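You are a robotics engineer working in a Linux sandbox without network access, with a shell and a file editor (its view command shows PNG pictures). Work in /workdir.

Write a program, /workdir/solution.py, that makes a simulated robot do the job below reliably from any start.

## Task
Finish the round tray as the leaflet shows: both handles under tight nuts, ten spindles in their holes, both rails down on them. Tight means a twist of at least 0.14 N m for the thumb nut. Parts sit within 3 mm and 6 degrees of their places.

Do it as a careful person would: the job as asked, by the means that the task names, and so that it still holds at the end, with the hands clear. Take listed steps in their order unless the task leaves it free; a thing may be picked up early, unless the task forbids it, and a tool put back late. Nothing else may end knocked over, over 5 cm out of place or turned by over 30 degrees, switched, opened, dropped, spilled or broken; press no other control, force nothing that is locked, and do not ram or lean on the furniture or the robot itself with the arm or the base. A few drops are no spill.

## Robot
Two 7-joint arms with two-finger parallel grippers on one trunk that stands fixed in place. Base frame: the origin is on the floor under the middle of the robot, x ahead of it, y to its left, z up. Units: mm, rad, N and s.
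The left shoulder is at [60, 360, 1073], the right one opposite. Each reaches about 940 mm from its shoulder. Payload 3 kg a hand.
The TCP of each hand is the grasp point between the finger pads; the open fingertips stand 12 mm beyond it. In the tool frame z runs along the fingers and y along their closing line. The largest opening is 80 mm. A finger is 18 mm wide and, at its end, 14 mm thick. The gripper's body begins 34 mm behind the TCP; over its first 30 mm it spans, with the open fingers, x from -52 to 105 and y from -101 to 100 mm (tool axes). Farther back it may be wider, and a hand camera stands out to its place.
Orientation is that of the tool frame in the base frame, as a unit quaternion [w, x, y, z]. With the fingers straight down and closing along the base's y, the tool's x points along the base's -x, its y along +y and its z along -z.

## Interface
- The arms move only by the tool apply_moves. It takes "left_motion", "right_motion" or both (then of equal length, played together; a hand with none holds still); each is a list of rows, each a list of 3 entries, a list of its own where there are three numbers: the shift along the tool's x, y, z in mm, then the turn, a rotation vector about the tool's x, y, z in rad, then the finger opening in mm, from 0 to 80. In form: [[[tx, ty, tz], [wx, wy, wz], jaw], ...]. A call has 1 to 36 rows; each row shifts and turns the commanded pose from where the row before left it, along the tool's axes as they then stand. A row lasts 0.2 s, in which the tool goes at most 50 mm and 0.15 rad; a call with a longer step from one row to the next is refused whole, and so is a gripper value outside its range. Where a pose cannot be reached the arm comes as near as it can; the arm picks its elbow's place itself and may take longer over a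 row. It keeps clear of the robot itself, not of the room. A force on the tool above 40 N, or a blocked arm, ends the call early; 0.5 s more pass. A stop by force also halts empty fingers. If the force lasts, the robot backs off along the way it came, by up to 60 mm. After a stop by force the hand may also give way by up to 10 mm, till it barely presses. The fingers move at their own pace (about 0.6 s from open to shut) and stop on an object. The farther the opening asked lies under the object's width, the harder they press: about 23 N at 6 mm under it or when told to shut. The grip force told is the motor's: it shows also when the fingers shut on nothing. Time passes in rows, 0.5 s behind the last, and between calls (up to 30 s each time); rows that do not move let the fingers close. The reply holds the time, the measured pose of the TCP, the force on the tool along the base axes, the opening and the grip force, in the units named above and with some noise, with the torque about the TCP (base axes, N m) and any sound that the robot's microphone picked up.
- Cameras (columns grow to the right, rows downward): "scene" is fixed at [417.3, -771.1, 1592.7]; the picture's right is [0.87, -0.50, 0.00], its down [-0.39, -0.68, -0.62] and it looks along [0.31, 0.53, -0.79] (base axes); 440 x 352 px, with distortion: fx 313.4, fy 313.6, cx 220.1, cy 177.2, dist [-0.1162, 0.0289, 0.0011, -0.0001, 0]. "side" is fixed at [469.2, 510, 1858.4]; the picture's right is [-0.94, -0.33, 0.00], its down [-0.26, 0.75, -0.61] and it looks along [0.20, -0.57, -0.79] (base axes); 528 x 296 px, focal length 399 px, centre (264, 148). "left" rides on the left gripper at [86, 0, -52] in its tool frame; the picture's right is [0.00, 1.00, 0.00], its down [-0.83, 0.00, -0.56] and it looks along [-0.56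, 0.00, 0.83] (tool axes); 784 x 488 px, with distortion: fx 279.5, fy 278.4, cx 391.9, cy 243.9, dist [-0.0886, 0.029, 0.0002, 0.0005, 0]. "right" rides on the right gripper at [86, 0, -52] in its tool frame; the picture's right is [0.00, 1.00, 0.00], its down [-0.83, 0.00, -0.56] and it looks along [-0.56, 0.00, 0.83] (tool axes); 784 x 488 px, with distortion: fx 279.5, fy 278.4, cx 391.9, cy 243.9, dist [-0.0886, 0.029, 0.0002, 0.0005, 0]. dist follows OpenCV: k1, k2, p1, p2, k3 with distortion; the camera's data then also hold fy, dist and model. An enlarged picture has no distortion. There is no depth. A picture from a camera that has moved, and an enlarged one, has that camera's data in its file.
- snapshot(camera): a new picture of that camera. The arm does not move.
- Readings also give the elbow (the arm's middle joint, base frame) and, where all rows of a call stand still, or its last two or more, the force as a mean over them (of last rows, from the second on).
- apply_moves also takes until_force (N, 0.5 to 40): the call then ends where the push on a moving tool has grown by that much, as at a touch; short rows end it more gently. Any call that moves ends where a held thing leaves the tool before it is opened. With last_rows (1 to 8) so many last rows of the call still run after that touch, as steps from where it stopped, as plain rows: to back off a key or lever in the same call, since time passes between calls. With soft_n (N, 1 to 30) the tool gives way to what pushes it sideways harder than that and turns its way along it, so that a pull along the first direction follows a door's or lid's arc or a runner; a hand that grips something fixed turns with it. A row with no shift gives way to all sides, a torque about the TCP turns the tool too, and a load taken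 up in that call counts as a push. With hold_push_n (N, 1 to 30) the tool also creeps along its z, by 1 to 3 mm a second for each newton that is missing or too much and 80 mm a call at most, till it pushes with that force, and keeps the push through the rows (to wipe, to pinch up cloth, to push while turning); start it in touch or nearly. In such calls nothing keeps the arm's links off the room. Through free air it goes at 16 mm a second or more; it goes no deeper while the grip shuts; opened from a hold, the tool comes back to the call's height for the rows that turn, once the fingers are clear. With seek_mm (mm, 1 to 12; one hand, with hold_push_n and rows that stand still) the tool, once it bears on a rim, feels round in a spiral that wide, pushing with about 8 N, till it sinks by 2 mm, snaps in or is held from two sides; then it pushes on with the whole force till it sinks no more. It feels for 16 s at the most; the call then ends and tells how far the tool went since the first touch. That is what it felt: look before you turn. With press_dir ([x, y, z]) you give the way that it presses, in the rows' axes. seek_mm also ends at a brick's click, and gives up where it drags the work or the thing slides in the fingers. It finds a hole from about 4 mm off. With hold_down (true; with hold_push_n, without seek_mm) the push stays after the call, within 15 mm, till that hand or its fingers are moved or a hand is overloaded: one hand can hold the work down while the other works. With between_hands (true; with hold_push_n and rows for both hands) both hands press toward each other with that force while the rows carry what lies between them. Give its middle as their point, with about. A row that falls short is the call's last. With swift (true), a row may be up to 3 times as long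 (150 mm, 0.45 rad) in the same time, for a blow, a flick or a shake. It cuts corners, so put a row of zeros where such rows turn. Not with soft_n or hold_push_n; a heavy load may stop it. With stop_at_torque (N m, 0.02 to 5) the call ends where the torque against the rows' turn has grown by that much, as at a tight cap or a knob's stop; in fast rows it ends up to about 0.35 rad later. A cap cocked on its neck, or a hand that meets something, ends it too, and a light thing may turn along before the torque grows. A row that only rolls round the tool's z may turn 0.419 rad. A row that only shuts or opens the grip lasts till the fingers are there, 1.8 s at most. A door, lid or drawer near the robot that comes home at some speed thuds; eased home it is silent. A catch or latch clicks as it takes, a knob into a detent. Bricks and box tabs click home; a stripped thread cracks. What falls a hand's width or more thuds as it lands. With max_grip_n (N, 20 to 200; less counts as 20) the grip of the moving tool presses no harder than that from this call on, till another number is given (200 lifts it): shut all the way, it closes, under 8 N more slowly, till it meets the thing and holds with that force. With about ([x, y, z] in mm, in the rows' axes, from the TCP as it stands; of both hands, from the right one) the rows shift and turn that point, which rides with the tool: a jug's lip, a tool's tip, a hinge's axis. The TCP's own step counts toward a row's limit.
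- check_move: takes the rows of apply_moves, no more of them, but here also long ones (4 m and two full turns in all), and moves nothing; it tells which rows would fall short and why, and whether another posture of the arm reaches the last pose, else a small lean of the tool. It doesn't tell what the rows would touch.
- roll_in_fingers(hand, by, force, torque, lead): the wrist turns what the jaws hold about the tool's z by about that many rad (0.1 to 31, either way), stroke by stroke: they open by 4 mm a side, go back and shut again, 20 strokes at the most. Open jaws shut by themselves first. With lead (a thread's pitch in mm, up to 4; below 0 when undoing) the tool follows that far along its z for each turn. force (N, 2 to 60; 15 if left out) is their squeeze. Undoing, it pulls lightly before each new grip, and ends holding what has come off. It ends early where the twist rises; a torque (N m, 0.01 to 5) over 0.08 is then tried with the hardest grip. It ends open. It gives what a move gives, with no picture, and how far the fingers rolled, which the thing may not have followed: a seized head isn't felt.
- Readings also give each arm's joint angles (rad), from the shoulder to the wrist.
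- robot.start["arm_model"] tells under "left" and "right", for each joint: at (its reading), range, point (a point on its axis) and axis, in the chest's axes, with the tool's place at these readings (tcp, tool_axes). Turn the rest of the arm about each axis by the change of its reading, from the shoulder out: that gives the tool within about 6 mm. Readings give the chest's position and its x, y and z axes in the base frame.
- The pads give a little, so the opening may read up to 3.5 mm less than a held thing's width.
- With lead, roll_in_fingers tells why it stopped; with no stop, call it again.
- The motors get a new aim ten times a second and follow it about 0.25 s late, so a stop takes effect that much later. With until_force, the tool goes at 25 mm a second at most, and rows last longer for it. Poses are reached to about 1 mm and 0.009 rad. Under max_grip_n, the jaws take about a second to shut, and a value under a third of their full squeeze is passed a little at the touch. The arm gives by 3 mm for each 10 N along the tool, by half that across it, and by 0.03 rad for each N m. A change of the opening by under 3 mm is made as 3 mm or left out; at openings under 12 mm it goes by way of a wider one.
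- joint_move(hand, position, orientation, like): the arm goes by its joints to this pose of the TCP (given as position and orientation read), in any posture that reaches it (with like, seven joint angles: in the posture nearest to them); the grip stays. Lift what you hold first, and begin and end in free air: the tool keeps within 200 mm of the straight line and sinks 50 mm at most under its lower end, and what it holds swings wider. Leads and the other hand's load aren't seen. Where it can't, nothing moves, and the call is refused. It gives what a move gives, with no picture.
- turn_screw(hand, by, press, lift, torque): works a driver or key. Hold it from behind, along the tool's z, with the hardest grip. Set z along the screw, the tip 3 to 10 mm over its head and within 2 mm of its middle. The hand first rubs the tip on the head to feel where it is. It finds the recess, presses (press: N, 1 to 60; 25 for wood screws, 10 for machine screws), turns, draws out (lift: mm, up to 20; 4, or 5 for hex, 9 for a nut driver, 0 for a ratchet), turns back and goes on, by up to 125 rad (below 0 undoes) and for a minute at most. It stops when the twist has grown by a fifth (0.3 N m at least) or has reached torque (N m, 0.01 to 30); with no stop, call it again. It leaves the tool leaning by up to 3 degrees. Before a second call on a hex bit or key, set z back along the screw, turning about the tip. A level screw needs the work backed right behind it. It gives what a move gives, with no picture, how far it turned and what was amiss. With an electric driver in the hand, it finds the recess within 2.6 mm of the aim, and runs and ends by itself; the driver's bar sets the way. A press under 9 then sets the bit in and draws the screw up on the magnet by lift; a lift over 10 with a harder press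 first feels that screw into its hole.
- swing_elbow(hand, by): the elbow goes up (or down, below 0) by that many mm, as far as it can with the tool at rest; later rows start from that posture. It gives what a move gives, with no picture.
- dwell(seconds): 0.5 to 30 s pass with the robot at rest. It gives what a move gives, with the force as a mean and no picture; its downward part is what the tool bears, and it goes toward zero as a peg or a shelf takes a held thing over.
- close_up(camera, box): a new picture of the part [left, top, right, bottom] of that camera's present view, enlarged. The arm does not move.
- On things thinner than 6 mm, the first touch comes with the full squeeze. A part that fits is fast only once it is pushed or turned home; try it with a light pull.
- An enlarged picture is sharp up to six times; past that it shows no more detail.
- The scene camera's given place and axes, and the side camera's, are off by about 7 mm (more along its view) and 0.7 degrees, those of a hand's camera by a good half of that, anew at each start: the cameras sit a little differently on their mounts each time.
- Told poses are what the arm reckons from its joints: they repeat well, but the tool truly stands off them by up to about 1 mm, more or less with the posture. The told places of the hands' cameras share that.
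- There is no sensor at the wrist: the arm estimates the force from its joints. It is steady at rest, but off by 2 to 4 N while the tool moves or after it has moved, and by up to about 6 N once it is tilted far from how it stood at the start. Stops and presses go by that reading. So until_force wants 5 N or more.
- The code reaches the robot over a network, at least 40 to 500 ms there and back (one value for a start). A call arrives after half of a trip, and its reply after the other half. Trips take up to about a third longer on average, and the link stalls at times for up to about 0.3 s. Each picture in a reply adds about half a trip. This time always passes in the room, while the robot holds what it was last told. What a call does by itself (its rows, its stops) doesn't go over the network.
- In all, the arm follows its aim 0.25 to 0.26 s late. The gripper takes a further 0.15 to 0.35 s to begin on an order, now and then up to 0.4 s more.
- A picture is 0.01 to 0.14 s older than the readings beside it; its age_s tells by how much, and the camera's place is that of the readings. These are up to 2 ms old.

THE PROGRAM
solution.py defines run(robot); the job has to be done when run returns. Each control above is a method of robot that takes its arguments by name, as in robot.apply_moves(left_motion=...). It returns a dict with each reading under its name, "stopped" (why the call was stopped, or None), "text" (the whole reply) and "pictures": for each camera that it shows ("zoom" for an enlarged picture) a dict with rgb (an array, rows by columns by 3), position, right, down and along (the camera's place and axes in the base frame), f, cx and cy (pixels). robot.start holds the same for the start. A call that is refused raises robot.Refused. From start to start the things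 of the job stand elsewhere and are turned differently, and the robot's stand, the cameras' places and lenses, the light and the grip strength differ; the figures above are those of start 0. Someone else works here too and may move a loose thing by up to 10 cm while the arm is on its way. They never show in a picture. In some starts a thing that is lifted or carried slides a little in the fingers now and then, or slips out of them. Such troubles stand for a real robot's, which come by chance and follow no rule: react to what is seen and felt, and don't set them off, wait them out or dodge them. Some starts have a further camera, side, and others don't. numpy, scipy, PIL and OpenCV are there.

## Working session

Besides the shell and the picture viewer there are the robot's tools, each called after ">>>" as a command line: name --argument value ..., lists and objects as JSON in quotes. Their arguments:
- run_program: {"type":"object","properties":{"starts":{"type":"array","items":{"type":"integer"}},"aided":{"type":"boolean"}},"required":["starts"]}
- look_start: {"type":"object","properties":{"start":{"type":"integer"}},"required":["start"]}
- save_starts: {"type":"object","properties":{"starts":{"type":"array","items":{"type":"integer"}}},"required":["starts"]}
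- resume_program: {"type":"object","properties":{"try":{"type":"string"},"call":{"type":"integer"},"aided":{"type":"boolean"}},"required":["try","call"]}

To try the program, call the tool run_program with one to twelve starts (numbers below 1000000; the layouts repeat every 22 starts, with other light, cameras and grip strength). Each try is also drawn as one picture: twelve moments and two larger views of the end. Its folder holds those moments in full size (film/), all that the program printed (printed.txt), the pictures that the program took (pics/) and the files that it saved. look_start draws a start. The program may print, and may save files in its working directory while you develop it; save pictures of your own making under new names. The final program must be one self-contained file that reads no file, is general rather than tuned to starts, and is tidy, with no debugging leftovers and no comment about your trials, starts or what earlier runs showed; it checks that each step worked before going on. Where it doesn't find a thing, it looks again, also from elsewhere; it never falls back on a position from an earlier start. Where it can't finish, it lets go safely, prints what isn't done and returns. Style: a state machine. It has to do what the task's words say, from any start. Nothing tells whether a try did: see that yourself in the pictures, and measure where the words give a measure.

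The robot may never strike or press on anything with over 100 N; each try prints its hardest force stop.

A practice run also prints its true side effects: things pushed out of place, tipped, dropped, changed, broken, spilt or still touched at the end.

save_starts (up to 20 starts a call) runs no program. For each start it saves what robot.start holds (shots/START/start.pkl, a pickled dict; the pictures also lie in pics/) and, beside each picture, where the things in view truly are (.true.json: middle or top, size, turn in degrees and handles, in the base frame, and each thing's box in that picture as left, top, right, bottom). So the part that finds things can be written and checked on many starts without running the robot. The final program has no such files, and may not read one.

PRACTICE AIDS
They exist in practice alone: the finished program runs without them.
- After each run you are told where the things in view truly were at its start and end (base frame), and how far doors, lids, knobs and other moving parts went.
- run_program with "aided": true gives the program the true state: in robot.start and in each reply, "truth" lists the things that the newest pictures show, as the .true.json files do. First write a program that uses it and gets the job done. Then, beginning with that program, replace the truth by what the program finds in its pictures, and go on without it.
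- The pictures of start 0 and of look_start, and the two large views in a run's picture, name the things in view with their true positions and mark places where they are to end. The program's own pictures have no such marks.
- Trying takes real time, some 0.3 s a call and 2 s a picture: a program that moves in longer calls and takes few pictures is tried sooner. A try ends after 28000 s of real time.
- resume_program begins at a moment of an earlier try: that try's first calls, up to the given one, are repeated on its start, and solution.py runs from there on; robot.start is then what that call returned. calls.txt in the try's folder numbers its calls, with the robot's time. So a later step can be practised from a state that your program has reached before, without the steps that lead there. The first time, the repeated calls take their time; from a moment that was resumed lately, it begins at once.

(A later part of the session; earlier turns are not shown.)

```bash
cd /workdir; cat dev/src/3_parts.py dev/src/4_arm.py
```

```text
# ---------------------------------------------------------------- the kit

DARK, PALE = (-0.33, -0.34, -0.33), (0.33, 0.34, 0.33)
TEAL, BRASS, PIN = (-1.0, 0.4, 0.0), (0.35, 0.0, -1.0), (0.6, 0.0, -1.0)

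# The tray's own frame lies in the middle of its top, with x toward the far row of holes.
TRAY_RADIUS, TRAY_HEIGHT, HOLE_RING, STUD_HEIGHT = 160.0, 39.5, 143.0, 16.0
ROW = np.radians([-40, -20, 0, 20, 40])
HOLES = [(side * HOLE_RING * np.cos(angle), side * HOLE_RING * np.sin(angle)) for side in (1, -1) for angle in ROW]
TRAY_HOLES = [(ring(4.25, 0, 24, hole), DARK) for hole in HOLES]
ONE_HOLE = Shape(rims=[(ring(4.25, 0, 24), DARK)])
TRAY_EDGE = [(ring(TRAY_RADIUS, 0, 200), PALE)]


def turned(profile, tone):
    return [(np.vstack([ring(*lower), ring(*upper)]), tone) for lower, upper in zip(profile, profile[1:])]


def spindle_shape(lower_pin):
    """About its middle, along z."""
    half = [(8, 0), (7.7, 4.6), (5.0, 10.2), (8, 12), (8, 17)]
    pin = [(4, 17), (4, 26.4), (2.85, 28)]
    solids = turned(half, TEAL) + turned([(r, -z) for r, z in half], TEAL) + turned(pin, None)
    return Shape(solids + (turned([(r, -z) for r, z in pin], PIN) if lower_pin else []))


def handle_shape():
    """From the middle between its feet, along x."""
    solids = [(np.vstack([ring(10.9, z, 32, (side * x, 0)) for z in (0, 2.5) for x in (36, 59)]), DARK)
              for side in (1, -1)]
    path = [(34, 2.5, 0)] + [(15 + 19 * np.cos(a), 14.3 + 19 * np.sin(a), a) for a in np.linspace(0, np.pi / 2, 5)]
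    path += [(-x, z, np.pi - a) for x, z, a in path[::-1]]
    hoops = [carry(pose(turn([0, -a, 0]), (x, 0, z)), ring(5, 0, 16)) for x, z, a in path]
    solids += [(np.vstack(pair), DARK) for pair in zip(hoops, hoops[1:])]
    return Shape(solids, [(ring(3.75, 2.5, 24, (side * 58, 0)), PALE) for side in (1, -1)])


def rail_shape():
    """From under its middle hole, with x out of the bend."""
    def at(angle, radius=HOLE_RING):
        return radius * np.cos(angle) - HOLE_RING, radius * np.sin(angle)

    angles = np.radians(np.linspace(-42, 42, 17))
    cuts = [np.array([(*at(a, HOLE_RING + w), z) for w in (-9.9, 9.9) for z in (0.7, 13.3)]) for a in angles]
    solids = [(np.vstack(pair), DARK) for pair in zip(cuts, cuts[1:])]
    solids += [(np.vstack([ring(9.9, z, 32, at(a)) for z in (0.7, 13.3)]), DARK) for a in angles[[0, -1]]]
    return Shape(solids, [(ring(4.7, 13.5, 24, at(a)), DARK) for a in ROW])


def nut_shape():
    """From its underside, along z."""
    return Shape(turned([(7.3, 0), (7, 2), (7, 4.5), (10.2, 7.5), (10.2, 17.3), (7, 20), (1, 21)], BRASS))


def ramp(value, low, high):
    return np.clip((value - low) / (high - low), 0, 1)


def ratio(rgb, upper, lower):
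    return np.log((rgb[..., upper] + 8) / (rgb[..., lower] + 8))


def white(rgb):
    return rgb[..., 2] / 255


def dark(rgb):
    green = cv2.GaussianBlur(rgb[..., 1], (0, 0), 1) + 1
    return ramp(green / cv2.morphologyEx(green, cv2.MORPH_CLOSE, np.ones((61, 61))), 0.8, 0.45)


def teal(rgb):
    return ramp(ratio(rgb, 1, 0), 0.0, 0.25) * ramp(ratio(rgb, 2, 1), -0.4, -0.25)


def brass(rgb):
    yellow = cv2.GaussianBlur(np.minimum(ratio(rgb, 0, 2), ratio(rgb, 1, 2)), (0, 0), 1)
    yellower = ramp(cv2.morphologyEx(yellow, cv2.MORPH_TOPHAT, np.ones((61, 61))), 0.2, 0.5)
    return cv2.morphologyEx(yellower, cv2.MORPH_CLOSE, np.ones((9, 9)))


def every(degrees, span=360):
    return np.radians(np.arange(0, span, degrees))


@dataclass(eq=False)
class Grip:
    tool: np.ndarray        # in the part's axes
    width: float            # the opening that is read when it holds
    jaw: float              # the opening with which the part is approached and let go
    dislike: float


def pinches(middle, pitches, width, jaw, dislike=0.0, pad=(0, 0)):
    """Grips that pitch about the closing line of a tool's pose, and hold with that point (x, z) of the pads."""
    return [Grip(middle @ nudge([0, 0, 0, 0, pitch, 0]) @ flat(-pad[0], 0, -pad[1]), width, jaw, dislike)
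            for pitch in pitches]


@dataclass(eq=False)
class Kind:
    name: str
    shape: Shape            # as it shows where it rests
    held: Shape             # as it shows in the air
    tint: object            # tells for each pixel how like the part's colour it is
    sure: float             # the share of its outline that must be borne out
    rest: tuple             # how it is laid out: a pose, the turns that differ, and the levels over the table
    tumbles: list           # the same for the ways in which it may lie after a fall
    apart: float            # the least distance between two of them
    alike: list             # the turns that leave it the same
    grips: list             # those for taking it as it is laid out
    rescues: list           # those for taking it after a fall
    stances: list           # the tilts at which it may be set down, each with a slack
    entry: float            # how far over its seat it first meets it
    wobble: tuple           # how far it is apt to lean in the fingers, along and about their closing line

    def __post_init__(self):
        self.clouds = [cloud for cloud, tone in self.shape.solids if tone is not None]
        self.within = np.array([cloud.mean(0) for cloud in self.clouds])

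    def middle(self, where):
        points = np.vstack(self.held.clouds(where))
        return (points.min(0) + points.max(0)) / 2

    def bottom(self, where):
        return np.vstack(self.held.clouds(where))[:, 2].min()

    def stencils(self, rest, turns, levels):
        """For each turn and level: its pose, the middles of its solids, and points close round its footprint."""
        footprint = np.full((300, 300), 255, np.uint8)
        for cloud in self.clouds:
            corners = (carry(rest, cloud)[:, :2] + 150).round().astype(np.int32)
            cv2.fillConvexPoly(footprint, cv2.convexHull(corners), 0)
        grown = (cv2.distanceTransform(footprint, cv2.DIST_L2, 5) < 6).astype(np.uint8)
        border = cv2.findContours(grown, cv2.RETR_EXTERNAL, cv2.CHAIN_APPROX_NONE)[0][0][:, 0] - 150.0
        border = border[::max(len(border) // 20, 8)]
        middles = carry(rest, self.within)
        nearest = norm(border[:, None] - middles[None, :, :2], axis=2).argmin(1)
        around = carry(inv(rest), np.column_stack([border, middles[nearest, 2]]))
        return [(flat(0, 0, level, yaw) @ rest, self.within, around) for level in levels for yaw in turns]


def tipped(about_x, about_y, height):
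    return pose(turn([about_x, about_y, 0]), (0, 0, height))


BOARD, HOLDER = 9.0, 21.0
LEVELS, ANY_LEVEL = (0.0, BOARD, HOLDER, TRAY_HEIGHT), np.arange(0, 55, 7)
ROUND = [flat(0, 0, 0, yaw) for yaw in every(15)]
NUT_WIDTH, NUT_JAW = 19.3, 31.0
SLIGHT, STEEP = sorted(np.arange(-11, 12) * 0.06, key=abs), np.arange(-22, 23) * 0.08
ENDWISE, ACROSS = tipped(np.pi / 2, 0, 0), np.pi / 2 + np.arange(-3, 4) * 0.15

HANDLE = Kind(
    'handle', handle_shape(), handle_shape(), dark, sure=0.72, apart=25, entry=15, wobble=(0.04, 0.03),
    rest=(flat(0, 0, 0), every(5, 180), LEVELS),
    tumbles=[(lying, every(8), ANY_LEVEL)
             for lying in (flat(0, 0, 0), tipped(0, 0.45, 20), tipped(0.6, 0, 6), tipped(1.75, 0, 10.9))],
    alike=[flat(0, 0, 0), flat(0, 0, 0, np.pi)],
    grips=pinches(tool_at((0, 0, 26.5), 0), SLIGHT, 9.4, 26),
    rescues=pinches(tool_at((0, 0, 19), np.pi / 2), STEEP[abs(STEEP) > 0.7], 77, 80, pad=(-5.5, 7.8))
    + [grip for roll in STEEP[::2]
       for grip in pinches(tool_at((0, 0, 33.3), 0, (0, roll)), (0, -0.3, 0.3), 9.4, 20, pad=(0, 10))],
    stances=[(0, 0.45), (1.75, 0.2)])
NUT = Kind(
    'nut', nut_shape(), nut_shape(), brass, sure=0.65, apart=18, entry=4.8, wobble=(0.005, 0.015),
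    rest=(flat(0, 0, 0), [0], LEVELS),
    tumbles=[(flat(0, 0, 0), [0], LEVELS), (tipped(np.pi, 0, 21), [0], LEVELS),
             (tipped(np.pi / 2, 0, 10.2), every(30), LEVELS)],
    alike=ROUND,
    grips=pinches(tool_at((0, 0, 17), 0), SLIGHT, NUT_WIDTH, NUT_JAW),
    rescues=pinches(tool_at((0, 0, 14), 0), STEEP, NUT_WIDTH, NUT_JAW, pad=(-3, 8))
    + pinches(tool_at((0, 0, 12), 0), ACROSS, NUT_WIDTH, 27, 2.0, pad=(0, 9.5))
    + pinches(tool_at((0, 0, 9.5), 0), np.pi + np.arange(-6, 7) * 0.15, NUT_WIDTH, 27, 2.0, pad=(0, 9.5))
    + pinches(raised(ENDWISE, 10.5), [0], 20.3, NUT_JAW, pad=(0, 8)),
    stances=[(0, 0.27), (np.pi / 2, 0.25), (np.pi, 0.1)])
SPINDLE = Kind(
    'spindle', spindle_shape(False), spindle_shape(True), teal, sure=0.75, apart=15, entry=11, wobble=(0.005, 0.06),
    rest=(flat(0, 0, 17), [0], [HOLDER]),
    tumbles=[(flat(0, 0, 17), [0], ANY_LEVEL), (tipped(np.pi / 2, 0, 8), every(15, 180), ANY_LEVEL)],
    alike=ROUND + [alike @ tipped(np.pi, 0, 0) for alike in ROUND],
    grips=pinches(tool_at((0, 0, 12), 0), SLIGHT, 15.1, 28),
    rescues=pinches(tool_at((0, 0, 10), 0), STEEP, 15.1, 28, pad=(-5.5, 7.8))
    + [grip for z in (0, 14) for grip in pinches(tool_at((0, 0, z), 0), ACROSS, 15.1, 24, 2.0, pad=(0, 9.5))]
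    + pinches(ENDWISE, [0], 55.3, 66, 2.0, pad=(0, 7.8)),
    stances=[(np.pi / 2, 0.06)])
RAIL_GRIPS = [grip for a, side in product(np.radians([0, -10, 10, -20, 20]), (1, -1)) for grip in pinches(
    tool_at((HOLE_RING * (np.cos(a) - 1), HOLE_RING * np.sin(a), 15.5), a + side * np.pi / 2),
    SLIGHT, 20.2, 32, 2 * abs(a))]
RAIL = Kind(
    'rail', rail_shape(), rail_shape(), dark, sure=0.76, apart=22, entry=11, wobble=(0.007, 0.03),
    rest=(flat(0, 0, 0), every(4), LEVELS),
    tumbles=[(flat(0, 0, 0), every(6), np.arange(0, 92, 7))],
    alike=[flat(0, 0, 0)], grips=RAIL_GRIPS, rescues=[], stances=[(0, 0.06)])
KINDS = (HANDLE, NUT, SPINDLE, RAIL)

NUT_SET_ON, NUT_DOWN, PITCH, NUT_TWIST = 10.0, 4.0, 1.0, 0.145


@dataclass(eq=False)
class Part:
    kind: Kind
    pose: np.ndarray

    @property
    def at(self):
        return self.pose[:3, 3]


@dataclass(eq=False)
class Seat:
    name: str
    kind: Kind
    place: np.ndarray       # in the tray's frame
    filled: bool = False
    done: bool = False
    tries: int = 0
    bias: float = None      # by how much the camera overrates the height of its nut


def board_under(points, margins, height):
    """Points on the top of an oblong board that stands out by two margins round some things, the long way first."""
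    middle, size, degrees = cv2.minAreaRect(np.float32(points)[:, :2].copy())
    halves = np.array(size) / 2 + (margins if size[0] > size[1] else margins[::-1])
    top = block(*(np.linspace(-half, half, int(half / 2.5)) for half in halves), [height])
    return carry(flat(*middle, 0, np.radians(degrees)), top)


def leaflet():
    """The seats in the order in which the leaflet fills them."""
    sides = (('left', 122), ('right', -122))
    seats = [Seat(f'{side} handle', HANDLE, flat(0, y, 0)) for side, y in sides]
    seats += [Seat(f'{row} {side} nut', NUT, flat(x, y, NUT_SET_ON))
              for row, x in (('near', -58), ('far', 58)) for side, y in sides]
    for row, holes, yaw in (('far', HOLES[:5], 0), ('near', HOLES[5:], np.pi)):
        seats += [Seat(f'{row} spindle {k + 1}', SPINDLE, flat(*hole, 17)) for k, hole in enumerate(holes)]
        seats.append(Seat(f'{row} rail', RAIL, flat(*holes[2], 34, yaw)))
    return seats


# ---------------------------------------------------------------- the arm

class Arm:
    """One arm. It keeps track of the commanded pose and turns goals into rows."""

    def __init__(self, robot, side):
        self.robot, self.side, self.jaw = robot, side, 80.0
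        self.read(robot.start)

    def read(self, reply, aim=None):
        w, x, y, z = reply[self.side + '_orientation']
        self.tool = pose(Rotation.from_quat([x, y, z, w]).as_matrix(), reply[self.side + '_position'])
        self.width = reply[self.side + '_width']
        self.stopped = reply['stopped']
        self.astray = aim is not None and (bool(self.stopped) or norm(offset(aim, self.tool)[:3]) > 4)
        self.aim = self.tool if aim is None or self.astray else aim @ nudge(0.4 * offset(aim, self.tool))

    def play(self, steps, jaws, **guard):
        """Plays steps (shift and turn) with their openings, one a row. Tells whether the arm got to the end."""
        for first in range(0, len(steps), 36):
            rows, aim = [], self.aim
            for step, jaw in zip(steps[first:first + 36], jaws[first:]):
                rows.append([step[:3].tolist(), step[3:].tolist(), float(jaw)])
                aim = aim @ nudge(step)
            self.jaw = rows[-1][2]
            self.read(self.robot.apply_moves(**{self.side + '_motion': rows}, **guard), aim)
            if self.astray:
                return False
        return True

    def move(self, *goals, step=30.0, jaw=None, rest=0, **guard):
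        """Goes to the goals one after the other, along straight lines, and then rests for so many rows."""
        steps, aim = [], self.aim
        for goal in goals:
            for waypoint in between(aim, goal, step):
                exact = offset(aim, waypoint)
                steps.append(np.concatenate([exact[:3].round(1), exact[3:].round(3)]))
                aim = aim @ nudge(steps[-1])
        steps += [np.zeros(6)] * rest
        return self.play(steps, [self.jaw if jaw is None else jaw] * len(steps), **guard)

    def set_jaw(self, jaw, **guard):
        return self.move(jaw=jaw, rest=2, **guard)


# ---------------------------------------------------------------- choosing how to hold

FINGERTIPS, FINGERS = 13.0, slice(6)


@cache
def hand_boxes(jaw):
    """The hand in the tool's axes, as the low and the high corners of boxes."""
    half = jaw / 2
    finger = [((-9.5, half, -11), (9.5, half + 14.5, FINGERTIPS)), ((-11, half + 5, -18), (11, half + 22, -11)),
              ((-12, half + 5, -34), (12, half + 26, -18))]
    other = [((x0, -y1, z0), (x1, -y0, z1)) for (x0, y0, z0), (x1, y1, z1) in finger]
    body, back = ((-20, -105, -112), (20, 105, -34)), ((-52, -18, -100), (-20, 18, -45))
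    camera, wrist = ((20, -15, -100), (105, 15, -49)), ((-48, -90, -260), (48, 90, -105))
    return np.array([*finger, *other, body, back, camera, wrist], float)


def lowest(tool, jaw, boxes=slice(None)):
    """The height of the hand's lowest point."""
    return tool[2, 3] + (hand_boxes(jaw)[boxes] * tool[2, :3]).min(1).sum(1).min()


def stretch(tool):
    """How far the arm is stretched, from the shoulder to the wrist."""
    way = tool[:3, 3] - 207 * tool[:3, 2] - SHOULDER
    along = way @ tool[:3, 2]
    return np.hypot(along, norm(way - along * tool[:3, 2]) - 88)


def strain(tool):
    """How awkward a pose is for the arm: endless where it is out of reach."""
    length = stretch(tool)
    if length > 706 or tool[2, 2] > -np.cos(1.0):
        return np.inf
    yaw, lean = yaw_and_lean(tool)
    roll = yaw - bearing(tool[:3, 3])
    if not -1.9 < roll < 3.55:
        return np.inf
    return 4 * norm(lean) + 3 * min(tool[2, 0], 0) ** 2 + 0.05 * abs(roll - 1.5) + 0.06 * max(length - 694, 0)


def crowding(tool, jaw, obstacles, target):
    """How close the hand comes to the obstacles on its way down, and how much they hide the target."""
    boxes = hand_boxes(jaw)
    points = carry(inv(tool), np.vstack([obstacles[obstacles[:, 2] > tool[2, 3] - 70 + rise] - rise * UP
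                                         for rise in (0, 15, 30, 50)]))[:, None]
    gap = norm(np.maximum(np.maximum(boxes[:, 0] - points, points - boxes[:, 1]), 0), axis=2).min(initial=50)
    if gap < 1.5:
        return np.inf
    sight = carry(raised(tool, 20), CAMERA[:3, 3]) - target
    along = (obstacles - target) @ sight / norm(sight)
    beside = norm(np.cross(obstacles - target, sight / norm(sight)), axis=1)[along > 12].min(initial=50)
    return 0.025 * max(11 - gap, 0) ** 2 + 0.1 * max(12 - beside, 0)


@dataclass(eq=False)
class Plan:
    cost: float = np.inf
    grip: Grip = None
    start: np.ndarray = None    # the part's pose, as the grip counts it
    seat: Seat = None           # the seat that it goes to, if any
    goal: np.ndarray = None     # its turn in that seat, or else the pose in which it is set down


class Planner:
    """Chooses how to take a part and where to bring it. It shuns the poses in which the tool has missed."""

    def __init__(self, part, obstacles, table, misses, push):
        self.part, self.kind, self.floor = part, part.kind, part.kind.bottom(part.pose)
        self.obstacles, self.table, self.misses, self.push = obstacles, table, misses, push

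    def round_about(self, point, floor):
        """The obstacles near a point, without the floor right under it."""
        distances = norm(self.obstacles - point, axis=1)
        return self.obstacles[(distances < 220) & ((self.obstacles[:, 2] > floor + 3) | (distances > 55))]

    def best(self, poses, grip, near, floor, push=0.0, bound=np.inf):
        """The cost and the index of that pose of the part which suits a grip best."""
        options = [(strain(flat(push, 0, 0) @ tool), index, tool)
                   for index, tool in enumerate(where @ grip.tool for where in poses)
                   if lowest(tool, grip.jaw, FINGERS) > floor + 1.5 and lowest(tool, grip.jaw) > self.table + 1.5]
        best = bound, None
        for cost, index, tool in sorted(options):
            if cost < best[0]:
                cost += crowding(tool, grip.jaw, near, carry(tool, (0, 0, 10)))
                cost += 4 * sum(norm((tool - miss)[:3] * (1, 1, 1, 0.03)) < 0.7 for miss in self.misses)
                best = (cost, index) if cost < best[0] else best
        return best

    def taking(self, grip):
        starts = [self.part.pose @ alike for alike in self.kind.alike]
        cost, index = self.best(starts, grip, self.round_about(self.part.at, self.floor), self.floor, self.push)
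        return Plan() if index is None else Plan(cost + grip.dislike, grip, starts[index])

    def holding(self):
        """The best plan that only takes hold."""
        return min(map(self.taking, self.kind.grips), key=lambda plan: plan.cost)

    def seating(self, grips, tray, seats):
        """The best plan that ends in one of the seats."""
        best = Plan()
        for grip in grips:
            lean = np.pi - tilt(grip.tool)
            plan = self.taking(grip) if lean < 1 and 4 * lean + grip.dislike < best.cost else Plan()
            for seat in seats if plan.cost < best.cost else ():
                goals = [tray @ seat.place @ alike for alike in self.kind.alike]
                near = self.round_about(goals[0][:3, 3], -np.inf)
                cost, index = self.best(goals, grip, near, self.table, bound=best.cost - plan.cost)
                if index is not None:
                    best = Plan(plan.cost + cost, grip, plan.start, seat, self.kind.alike[index])
        return best

    def staging(self, spots):
        """The best plan that sets the part down on one of the spots, the earlier the better, upright if it can."""
        best = Plan()
        plans = sorted(map(self.taking, self.kind.grips + self.kind.rescues), key=lambda plan: plan.cost)
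        for rank, spot in enumerate(spots):
            near = self.round_about(spot, spot[2])
            standing = near[near[:, 2] > spot[2] + 3, :2]
            for plan in plans:
                for dislike, stance in self.stances(plan.grip) if plan.cost < best.cost else ():
                    spare = best.cost - plan.cost - dislike - rank
                    goals = [flat(*spot, yaw) @ stance for yaw in every(30) if spare > 0]
                    goals = [goal for goal in goals if self.suits(goal, standing)]
                    cost, index = self.best(goals, plan.grip, near, spot[2], bound=spare)
                    if index is not None:
                        best = Plan(plan.cost + dislike + rank + cost, plan.grip, plan.start, None, goals[index])
        return best

    def stances(self, grip):
        """The poses, over the origin, in which the part can be let go, each after how much that is disliked."""
        for lean, (angle, slack) in product(np.arange(-12, 13) * 0.08, self.kind.stances):
            where = tool_at((0, 0, 0), 0, (lean, 0)) @ inv(grip.tool)
            if abs(tilt(where) - angle) < slack:
                foot = np.array([*self.kind.middle(where)[:2], self.kind.bottom(where)])
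                yield 10 * angle + 6 * abs(tilt(where) - angle), flat(*-foot) @ where

    def suits(self, goal, standing):
        """Whether the part has room in this pose. If it lies, its top must face the robot, or it can't be raised."""
        return ((abs(goal[2, 2]) > 0.7 or goal[0, 2] < -0.9)
                and norm(standing[:, None] - carry(goal, self.kind.within)[:, :2], axis=2).min(initial=50) > 24)
```

```bash
cd /workdir; sed -n 1,400p dev/src/5_job.py
```

```text
# ---------------------------------------------------------------- the job

class State(Enum):
    PARK_LEFT = auto()
    FIND_TRAY = auto()
    CALIBRATE = auto()
    CHOOSE = auto()
    SEARCH = auto()
    SLIDE_TRAY = auto()
    PICK = auto()
    SLIDE_HOLDER = auto()
    LIFT = auto()
    SET_DOWN = auto()
    PLACE = auto()
    CHECK = auto()
    RUN_DOWN = auto()
    TIGHTEN = auto()
    INSPECT = auto()
    LEAVE = auto()


LOOKOUTS = [(620, -300), (560, 0), (560, -600), (420, -300)]
STATIONS = [(-70, 280), (-20, -300), (0, 0), (0, 150), (0, -150), (-60, -500), (-140, 400)]
SPOTS = [(0, 0, 0), (50, 0, 0), (0, 50, 0), (0, -50, 0), (-50, 0, 0), (-100, 0, 0)]
DETOURS = [(-110, -65, 0), (0, -65, 0)]
MOST_TRIES, MOST_STEPS = 10, 600
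RAIL_GAP, STROKE = 0.9, 0.72
FALL = PITCH * STROKE / np.pi


class Job:
    """Each state is a method that does one step, checks it, and returns the next state."""

    def __init__(self, robot):
        self.robot, self.arm = robot, Arm(robot, 'right')
        self.mount = np.zeros(6)
        self.tray = self.home = None
        self.seats, self.loose = leaflet(), []
        self.holder = self.board = np.zeros((0, 3))
        self.seat = self.part = self.plan = self.hold = None
        self.leads, self.misses, self.searches = [], [], 0
        self.tray_slid, self.holder_slid = np.zeros(3), np.zeros(3)
        self.shift = self.anchor = None
        self.slides = self.detour = self.inspections = 0

    def run(self):
        state, steps = State.PARK_LEFT, 0
        try:
            while state is not State.LEAVE and steps < MOST_STEPS:
                state, steps = getattr(self, state.name.lower())(), steps + 1
        except self.robot.Refused as refusal:
            print(f'The robot refused a call: {refusal}')
        self.leave()

    # ---- what is known

    @property
    def table(self):
        return self.tray[2, 3] - TRAY_HEIGHT

    def seated(self, but=None):
        return [Part(seat.kind, self.tray @ seat.place) for seat in self.seats if seat.filled and seat is not but]

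    def loose_of(self, kind):
        return [part for part in self.loose if part.kind is kind]

    def racked(self):
        """The spindles that stand in their holder."""
        return [part for part in self.loose_of(SPINDLE)
                if abs(part.pose[2, 2]) > 0.99 and abs(part.at[2] - self.table - HOLDER - 17) < 4]

    def on_tray(self, part):
        return norm((part.pose - self.tray)[:2, 3]) < TRAY_RADIUS and part.at[2] > self.tray[2, 3] - 8

    def missing(self, kind):
        return sum(seat.kind is kind and not seat.filled for seat in self.seats) - len(self.loose_of(kind))

    def tray_shape(self, rims, kinds):
        """The tray with all that is seated on it, of which only the given kinds count as its outline."""
        return Shape([(carry(seat.place, cloud), tone if seat.kind in kinds else None)
                      for seat in self.seats if seat.filled for cloud, tone in seat.kind.shape.solids], rims)

    def others(self, where):
        """The solids of the parts round the one at this pose."""
        return [cloud for part in self.loose + self.seated() if 8 < norm(part.at - where[:3, 3]) < 260
                for cloud in part.kind.shape.clouds(part.pose)]

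    def hiders(self, where):
        """What may hide a part at this pose."""
        board = carry(self.tray, np.vstack([ring(TRAY_RADIUS, z, 64) for z in (0, -12)]))
        return self.others(where) + ([board] if norm((where - self.tray)[:2, 3]) > TRAY_RADIUS else [])

    def obstacles(self, but):
        """Points on the tops of the tray and the boards, and on all parts but one."""
        clouds = [carry(self.tray, ring(radius, 0, int(radius * 1.2))) for radius in np.arange(5, TRAY_RADIUS + 1, 5)]
        clouds += [self.holder, self.board]
        for part in self.loose + self.seated():
            clouds += part.kind.held.clouds(part.pose) if norm(part.at - but.at) > 8 else []
        points = np.vstack(clouds)
        return points[np.unique((points / 2.5).round(), axis=0, return_index=True)[1]]

    # ---- looking

    def look(self):
        return View(self.robot.snapshot(camera='right')['pictures']['right'], self.mount, self.arm.width)

    def look_closer(self, view, point, half):
        """An enlarged picture of so many mm round a point, from where the view was taken."""
        size = np.array(view.rgb.shape[1::-1])
        reach = np.clip(half * view.focal[0] / view.depth(point), 42, size[1] / 2 - 1) * size / size[1]
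        middle = np.clip(view.project(point), reach, size - reach)
        box = [int(edge) for edge in (*(middle - reach), *(middle + reach))]
        return View(self.robot.close_up(camera='right', box=box)['pictures']['zoom'], self.mount, self.arm.width)

    def look_round(self, point, half=None):
        """Four views from over a point, or from as near to it as the arm reaches; enlarged, if half is given."""
        way = point[:2] - SHOULDER[:2]
        spot = [*(SHOULDER[:2] + way * np.clip(norm(way), 480, 770) / norm(way)), self.tray[2, 3] + 190]
        yaws = bearing(spot) + np.pi / 2 * np.arange(-1, 3)
        views = []
        for yaw in yaws if yaw_and_lean(self.arm.aim)[0] < yaws.mean() else yaws[::-1]:
            self.travel(tool_at(spot, yaw), jaw=80 if self.hold is None else None)
            view = self.look()
            views.append(view if half is None else self.look_closer(view, point, half))
        return views

    def in_hand(self, view):
        return [] if self.hold is None else self.part.kind.held.clouds(view.tool @ self.hold)

    def seek_tray(self, views, middle, levels):
        """The tray's pose, roughly, from its pale rim and the dark of its holes and of what is seated on it."""
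        cuts = Cuts(views, white, middle, 420, 4)
        rims = np.array([np.mean([ramp(cuts.mean_at([inner]) - cuts.mean_at([outer]), 0.02, 0.1)
                                  for inner, outer in zip(ring(155, z, 60), ring(165, z, 60))], axis=0)
                         for z in levels])
        level, *spot = np.unravel_index(rims.argmax(), rims.shape)
        if rims.max() < 0.55:
            return None
        marks = [(*hole, 0) for hole in HOLES] + [cloud.mean(0) for cloud, _ in self.tray_shape([], ()).solids]
        turns = [flat(*cuts.grid[tuple(spot)], levels[level], yaw) for yaw in every(1, 180) - np.pi / 2]
        places = np.array([carry(frame, marks) for frame in turns])
        spots = [cv2.GaussianBlur(dark(view.rgb).astype(np.float32), (0, 0), 4) for view in views]
        return turns[sum(sample(image, view.project(places)).sum(1) for image, view in zip(spots, views)).argmax()]

    def follow_tray(self, views, reach=3.0):
        """Fits the tray where it was last seen. Tells whether it is still there."""
        hiders = self.in_hand(views[0]) + [cloud for part in self.loose for cloud in part.kind.shape.clouds(part.pose)]
        guess = flat(*self.tray[:2, 3], self.home[2, 3], heading(self.tray))
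        found, whole = fit(views, self.tray_shape(TRAY_HOLES + TRAY_EDGE, [SPINDLE]), guess,
                           (reach, reach, 1.2, 0, 0, reach / 150), reach, hiders)
        _, marks = fit(views, self.tray_shape(TRAY_HOLES, [SPINDLE]), found, np.zeros(6), 1.0, hiders)
        there = whole > 0.7 and marks > 0.55
        if there:
            self.tray = found
        return there

    def follow_hole(self, view):
        """Sets the tray's place by the hole that is to be filled, since the spindles round it may lean."""
        hole = self.tray @ flat(*self.seat.place[:2, 3], 0)
        found, share = fit([view], ONE_HOLE, hole, (1.5, 1.5, 0, 0, 0, 0), 2.0, self.in_hand(view) + self.others(hole))
        if share > 0.8:
            self.tray = flat(*(found - hole)[:3, 3]) @ self.tray

    def refind_tray(self):
        last = self.tray
        for aside in ((0, 0, 0), (-90, 0, 0), (0, 120, 0), (0, -120, 0)):
            views = self.look_round(last[:3, 3] + aside)
            for self.tray in (self.seek_tray(views, last[:3, 3], [last[2, 3]]), last):
                if self.tray is not None and self.follow_tray(views, 7.0) and self.follow_tray(views):
                    return True
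        return False

    def refit(self, views, kind, guess, spread=(3, 3, 0.7, 0, 0, 0.05), doubt=1.0):
        """The best fit of a part near a guess, after its share."""
        hiders, best = self.hiders(guess), (0.0, guess)
        for reach in (4.0, 2.0, 7.0):
            found, share = fit(views, kind.shape, guess, spread, reach, hiders)
            best = (share, found) if share > best[0] else best
            if not kind.sure - doubt < best[0] < kind.sure + 0.12:
                break
        return best

    def follow_part(self, views, part, doubt=0.2):
        """Fits a part where it was last seen. Tells whether it is still there."""
        share, found = self.refit(views, part.kind, part.pose)
        if share > part.kind.sure - doubt:
            part.pose = found
        return share > part.kind.sure - doubt

    def follow_hold(self, views, shape):
        """Fits the held part, which may have slid or pivoted between the fingers."""
        tool, kind = views[0].tool, self.part.kind
        guess, hiders = tool @ self.hold, self.others(tool @ self.hold)
        about = flat(*tool[:3, 3], yaw_and_lean(tool)[0])
        roll, pitch = kind.wobble
        starts = [(0, tilt, (1, 0.6, 0.3, roll, pitch, 0.008), 2.5) for tilt in (0, 0.13, -0.13, 0.26, -0.26)]
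        starts += [(drop, 0, (3, 1, 3, 2 * roll, 0.12, 0.02), 3.5) for drop in (0, 3, 6, 10, 14, 18)]
        best, share = guess, 0.0
        for drop, tilt, spread, reach in starts:
            start = about @ nudge([0, 0, -drop, 0, tilt, 0]) @ inv(about) @ guess
            found, other = fit(views, shape, start, spread, reach, hiders, about)
            if other > share + 0.05:
                best, share = found, other
            if share > kind.sure + 0.14:
                break
        if share > kind.sure - 0.15:
            self.hold = inv(tool) @ best
        return share > kind.sure - 0.15

    def look_at_hold(self):
        views = [self.look()]
        if self.part.kind in (NUT, SPINDLE):
            views.append(self.look_closer(views[0], carry(views[0].tool, (0, 0, 12)), 30))
        return views

    def sits(self, views, seat):
        """Whether the views show a part in the seat."""
        goal = self.tray @ seat.place
        share, found = self.refit(views, seat.kind, goal, (1, 1, 2, 0.04, 0.04, 0.01))
        miss = offset(goal, found)
        return bool(share > seat.kind.sure - 0.15 and norm(miss[:3]) < 2.4 and norm(miss[3:5]) < 0.09)

    def review(self, views):
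        """Notes which spindles and rails are in their seats. A rail over an empty seat has to come off again."""
        for row in (self.seats[6:12], self.seats[12:]):
            for seat in row[:-1]:
                seat.filled = seat.done = self.sits(views, seat)
            row[-1].filled = row[-1].done = all(seat.filled for seat in row) and self.sits(views, row[-1])

    def is_new(self, kind, where, apart):
        return all(norm(part.at - where[:3, 3]) > apart for part in self.loose + self.seated() if part.kind is kind)

    def find(self, views, kind, middle):
        """Looks for missing parts of a kind that stand as they were laid out, but not where the tool has missed."""
        cuts = Cuts(views, kind.tint, middle, 300, 2.5)
        rest, turns, levels = kind.rest
        matches = [match for level in levels
                   for match in cuts.matches(kind.stencils(rest, turns, [self.table + level]), 0.48, kind.apart)]
        for guess, _ in sorted(matches, key=lambda match: -match[1])[:40]:
            missed = any(norm((miss - guess)[:2, 3]) < kind.apart for miss in self.misses)
            buried = norm((guess - self.tray)[:2, 3]) < TRAY_RADIUS and kind.bottom(guess) < self.tray[2, 3] - 15
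            if self.missing(kind) > 0 and self.is_new(kind, guess, kind.apart) and not (missed or buried):
                share, found = self.refit(views, kind, guess, doubt=0.2)
                if share > kind.sure and self.is_new(kind, found, kind.apart / 2):
                    self.loose.append(Part(kind, found))

    def fit_fallen(self, views, kind, guess):
        """The best fit of a part that may lie any way near a guess, after its share."""
        middle, hiders, fits = kind.middle(guess), self.hiders(guess), []
        if kind is NUT:
            rests = [flat(0, 0, 0, yaw) @ rest for rest, turns, _ in kind.tumbles for yaw in turns]
            starts, sway = [flat(*middle - kind.middle(rest)) @ rest for rest in rests], 0.0
        else:
            starts, sway = [swung(guess, way, middle) for way in [(0, 0, 0), *ring(0.35, 0, 4)]], 0.3
        for start in starts:
            rough, _ = fit(views, kind.shape, start, (5, 5, 6, sway, sway, 0.15), 7.0, hiders, flat(*middle))
            found, share = fit(views, kind.shape, rough, (3, 3, 3, sway / 3, sway / 3, 0.1), 3.0, hiders, flat(*middle))
            # Only its height tells whether a nut stands on its foot or on its head.
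            afloat = abs(kind.bottom(found) - self.table - np.array(LEVELS)).min() if kind is NUT else 0
            fits.append((share - 0.025 * min(afloat, 3.5) - 0.001 * len(fits), share, found))
        _, share, found = max(fits, key=lambda result: result[0])
        if kind in (NUT, SPINDLE):
            found = flat(*found[:3, 3], np.arctan2(found[1, 2], found[0, 2])) @ tipped(0, tilt(found), 0)
        return share, found

    def find_fallen(self, views, kind, middle):
        """Looks for missing parts of a kind that lie anyhow, and looks closely at the likeliest places."""
        known = [cloud for part in self.loose + self.seated() for cloud in part.kind.shape.clouds(part.pose)]
        cuts = Cuts(views, kind.tint, middle, 300, 2.5, known)
        matches = [match for rest, turns, levels in kind.tumbles for match in islice(
            cuts.matches(kind.stencils(rest, turns, self.table + np.array(levels)), 0.25, kind.apart), 12)]
        guesses = [guess for guess, _ in sorted(matches, key=lambda match: -match[1]) if self.is_new(kind, guess, 12)]
        fits = [self.fit_fallen(views, kind, guess) for guess in guesses[:10]]
        fits = [(share, found) for share, found in fits
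                if share > kind.sure - 0.2 and cuts.shows(carry(found, kind.within)) > 0.45]
        examined = []
        for _, guess in sorted(fits, key=lambda result: -result[0]):
            point = kind.middle(guess)
            if self.missing(kind) > 0 and len(examined) < 4 and all(norm(point - at) > kind.apart for at in examined):
                examined.append(point)
                reach = norm(np.vstack(kind.held.clouds(guess)) - point, axis=1).max() + 12
                share, found = self.fit_fallen(self.look_round(point, reach), kind, guess)
                if share > kind.sure - (0.2 if kind in (NUT, SPINDLE) else 0.05) and self.is_new(kind, found, 12):
                    self.loose.append(Part(kind, found))

    def find_cocked(self, views, seat):
        """Looks for a part that hangs askew on its seat."""
        kind, goal = seat.kind, self.tray @ seat.place
        corners = np.vstack(kind.shape.clouds(goal))
        foot = flat(*goal[:2, 3], corners[:, 2].min())
        tilt = min(10 / norm(corners[:, :2] - goal[:2, 3], axis=1).max(), 0.3)
        tilts = [(0, 0, 0), *ring(tilt, 0, 8)]
        guesses = [foot @ pose(turn(way), (0, 0, kind.entry * lift)) @ inv(foot) @ goal
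                   for way in tilts for lift in (0.2, 0.7)]
        fits = [fit(views, kind.shape, guess, (2, 2, 3, tilt / 2, tilt / 2, 0.02), 4.0, self.hiders(goal))
                for guess in guesses]
        found, share = max(fits, key=lambda result: result[1])
        if share > kind.sure:
            self.loose.append(Part(kind, found))

    # ---- moving

    def cruising(self, tool, top):
        """The pose, raised till the hand and what it holds pass over the height top."""
        held = [] if self.hold is None else self.part.kind.held.clouds(tool @ self.hold)
        bottom = min([lowest(tool, self.arm.jaw)] + [cloud[:, 2].min() for cloud in held])
        return raised(tool, max(top + 18 - bottom, 0))

    def travel(self, goal, jaw=None):
        """Goes up, and then over the goal. A part is carried no higher than its way needs."""
        top = self.tray[2, 3] + 76
        if self.hold is not None:
            way = np.linspace(self.arm.aim[:2, 3], goal[:2, 3], 20)
            points = self.obstacles(self.part)
            top = points[norm(points[:, None, :2] - way, axis=2).min(1) < 135, 2].max(initial=top - 76 + STUD_HEIGHT)
        over = self.cruising(self.arm.aim, top)
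        if over[2, 3] > self.arm.aim[2, 3] + 3 and not self.arm.move(over, step=18):
            return False
        path = [self.cruising(tool, top) for tool in between(over, self.cruising(goal, top), 30)]
        return self.arm.move(*path, jaw=jaw, rest=3)

    def lower(self, goal, step=5.0, rest=2):
        return self.arm.move(goal, step=step, rest=rest, until_force=10)

    def holding(self):
        return abs(self.arm.width - self.plan.grip.width) < 3.0

    def take_hold(self):
        """Looks twice on the way down to the chosen part, and shuts the fingers on it. Tells whether they hold it."""
        part, grip, arm = self.part, self.plan.grip, self.arm
        if (self.travel(part.pose @ grip.tool, jaw=grip.jaw) and self.follow_part([self.look()], part)
                and self.lower(backed(part.pose @ grip.tool, 30)) and self.follow_part([self.look()], part)
                and self.lower(backed(part.pose @ grip.tool, 20), rest=0) and self.lower(part.pose @ grip.tool, step=4)):
            arm.set_jaw(0)
            if self.holding():
                self.hold = nudge(offset(arm.tool, part.pose @ grip.tool) * (1, 0, 1, 0, 1, 0)) @ inv(grip.tool)
                return True
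            arm.set_jaw(grip.jaw)
        self.misses.append(part.pose @ grip.tool)
        return False

    def let_go(self):
        self.arm.move(self.arm.tool, rest=1)
        self.arm.set_jaw(min(max(self.plan.grip.jaw, self.arm.width + 8), 80))
        self.hold = None

    def lose(self, where):
        """Gives up the chosen part and has it looked for again."""
        if self.hold is not None:
            self.let_go()
        self.loose = [part for part in self.loose if part is not self.part]
        self.leads.append(where)
        return State.SEARCH

    def draw(self, slack):
        """Draws what is held along the table, and backs off to take the load off it. Returns the way gone."""
        start = self.arm.tool[:3, 3]
        self.arm.move(flat(*self.shift) @ self.arm.aim, step=3, rest=2, until_force=22)
        self.arm.move(flat(*-slack * self.shift / norm(self.shift)) @ self.arm.tool, rest=1)
        return (self.arm.tool[:3, 3] - start) * (1, 1, 0)

    def planner(self, part):
        push = 0.0 if self.shift is None else max(self.shift[0], 0)
        return Planner(part, self.obstacles(part), self.table, self.misses, push)

    def adopt(self, part, plan):
        """Makes a plan the current one, if it can be carried out."""
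        if plan.grip is not None:
            self.part, self.plan, part.pose, self.seat = part, plan, plan.start, plan.seat or self.seat
        return plan.grip is not None

    # ---- the states

    def park_left(self):
        left = Arm(self.robot, 'left')
        left.move(pose(left.tool[:3, :3], SHOULDER * (1, -1, 1) + (340, 60, -20)))
        return State.FIND_TRAY

    def find_tray(self):
        height = SHOULDER[2] - 20
        for x, y in LOOKOUTS:
            views = []
            for aside in (-130, 130):
                self.arm.move(tool_at((x, y + aside, height), 0), rest=2)
                views.append(self.look())
            self.tray = self.seek_tray(views, (x + 130, y), height - np.arange(150, 420, 8))
            if self.tray is not None:
                return State.CALIBRATE
        return State.LEAVE

    def calibrate(self):
        """Finds how the camera sits on the hand, from upright and leaning views of the tray."""
        views = self.look_round(self.tray[:3, 3])
        for spot, lean in (((-40, -40, 140), (0, -0.35)), ((-20, 0, 140), (0.4, 0)), ((-40, 40, 140), (0, 0.35))):
            self.arm.move(tool_at(self.tray[:3, 3] + spot, np.pi, lean), rest=3)
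            views.append(self.look())
        rough = self.seek_tray(views[:4], self.tray[:3, 3], self.tray[2, 3] + np.arange(-24, 25, 4))
        found, share = self.tray if rough is None else rough, 0.0
        for reach in (12, 6, 2):
            found, share = fit(views, Shape(rims=TRAY_HOLES + TRAY_EDGE), found, (6, 6, 6, 0, 0, 0.04), reach,
```

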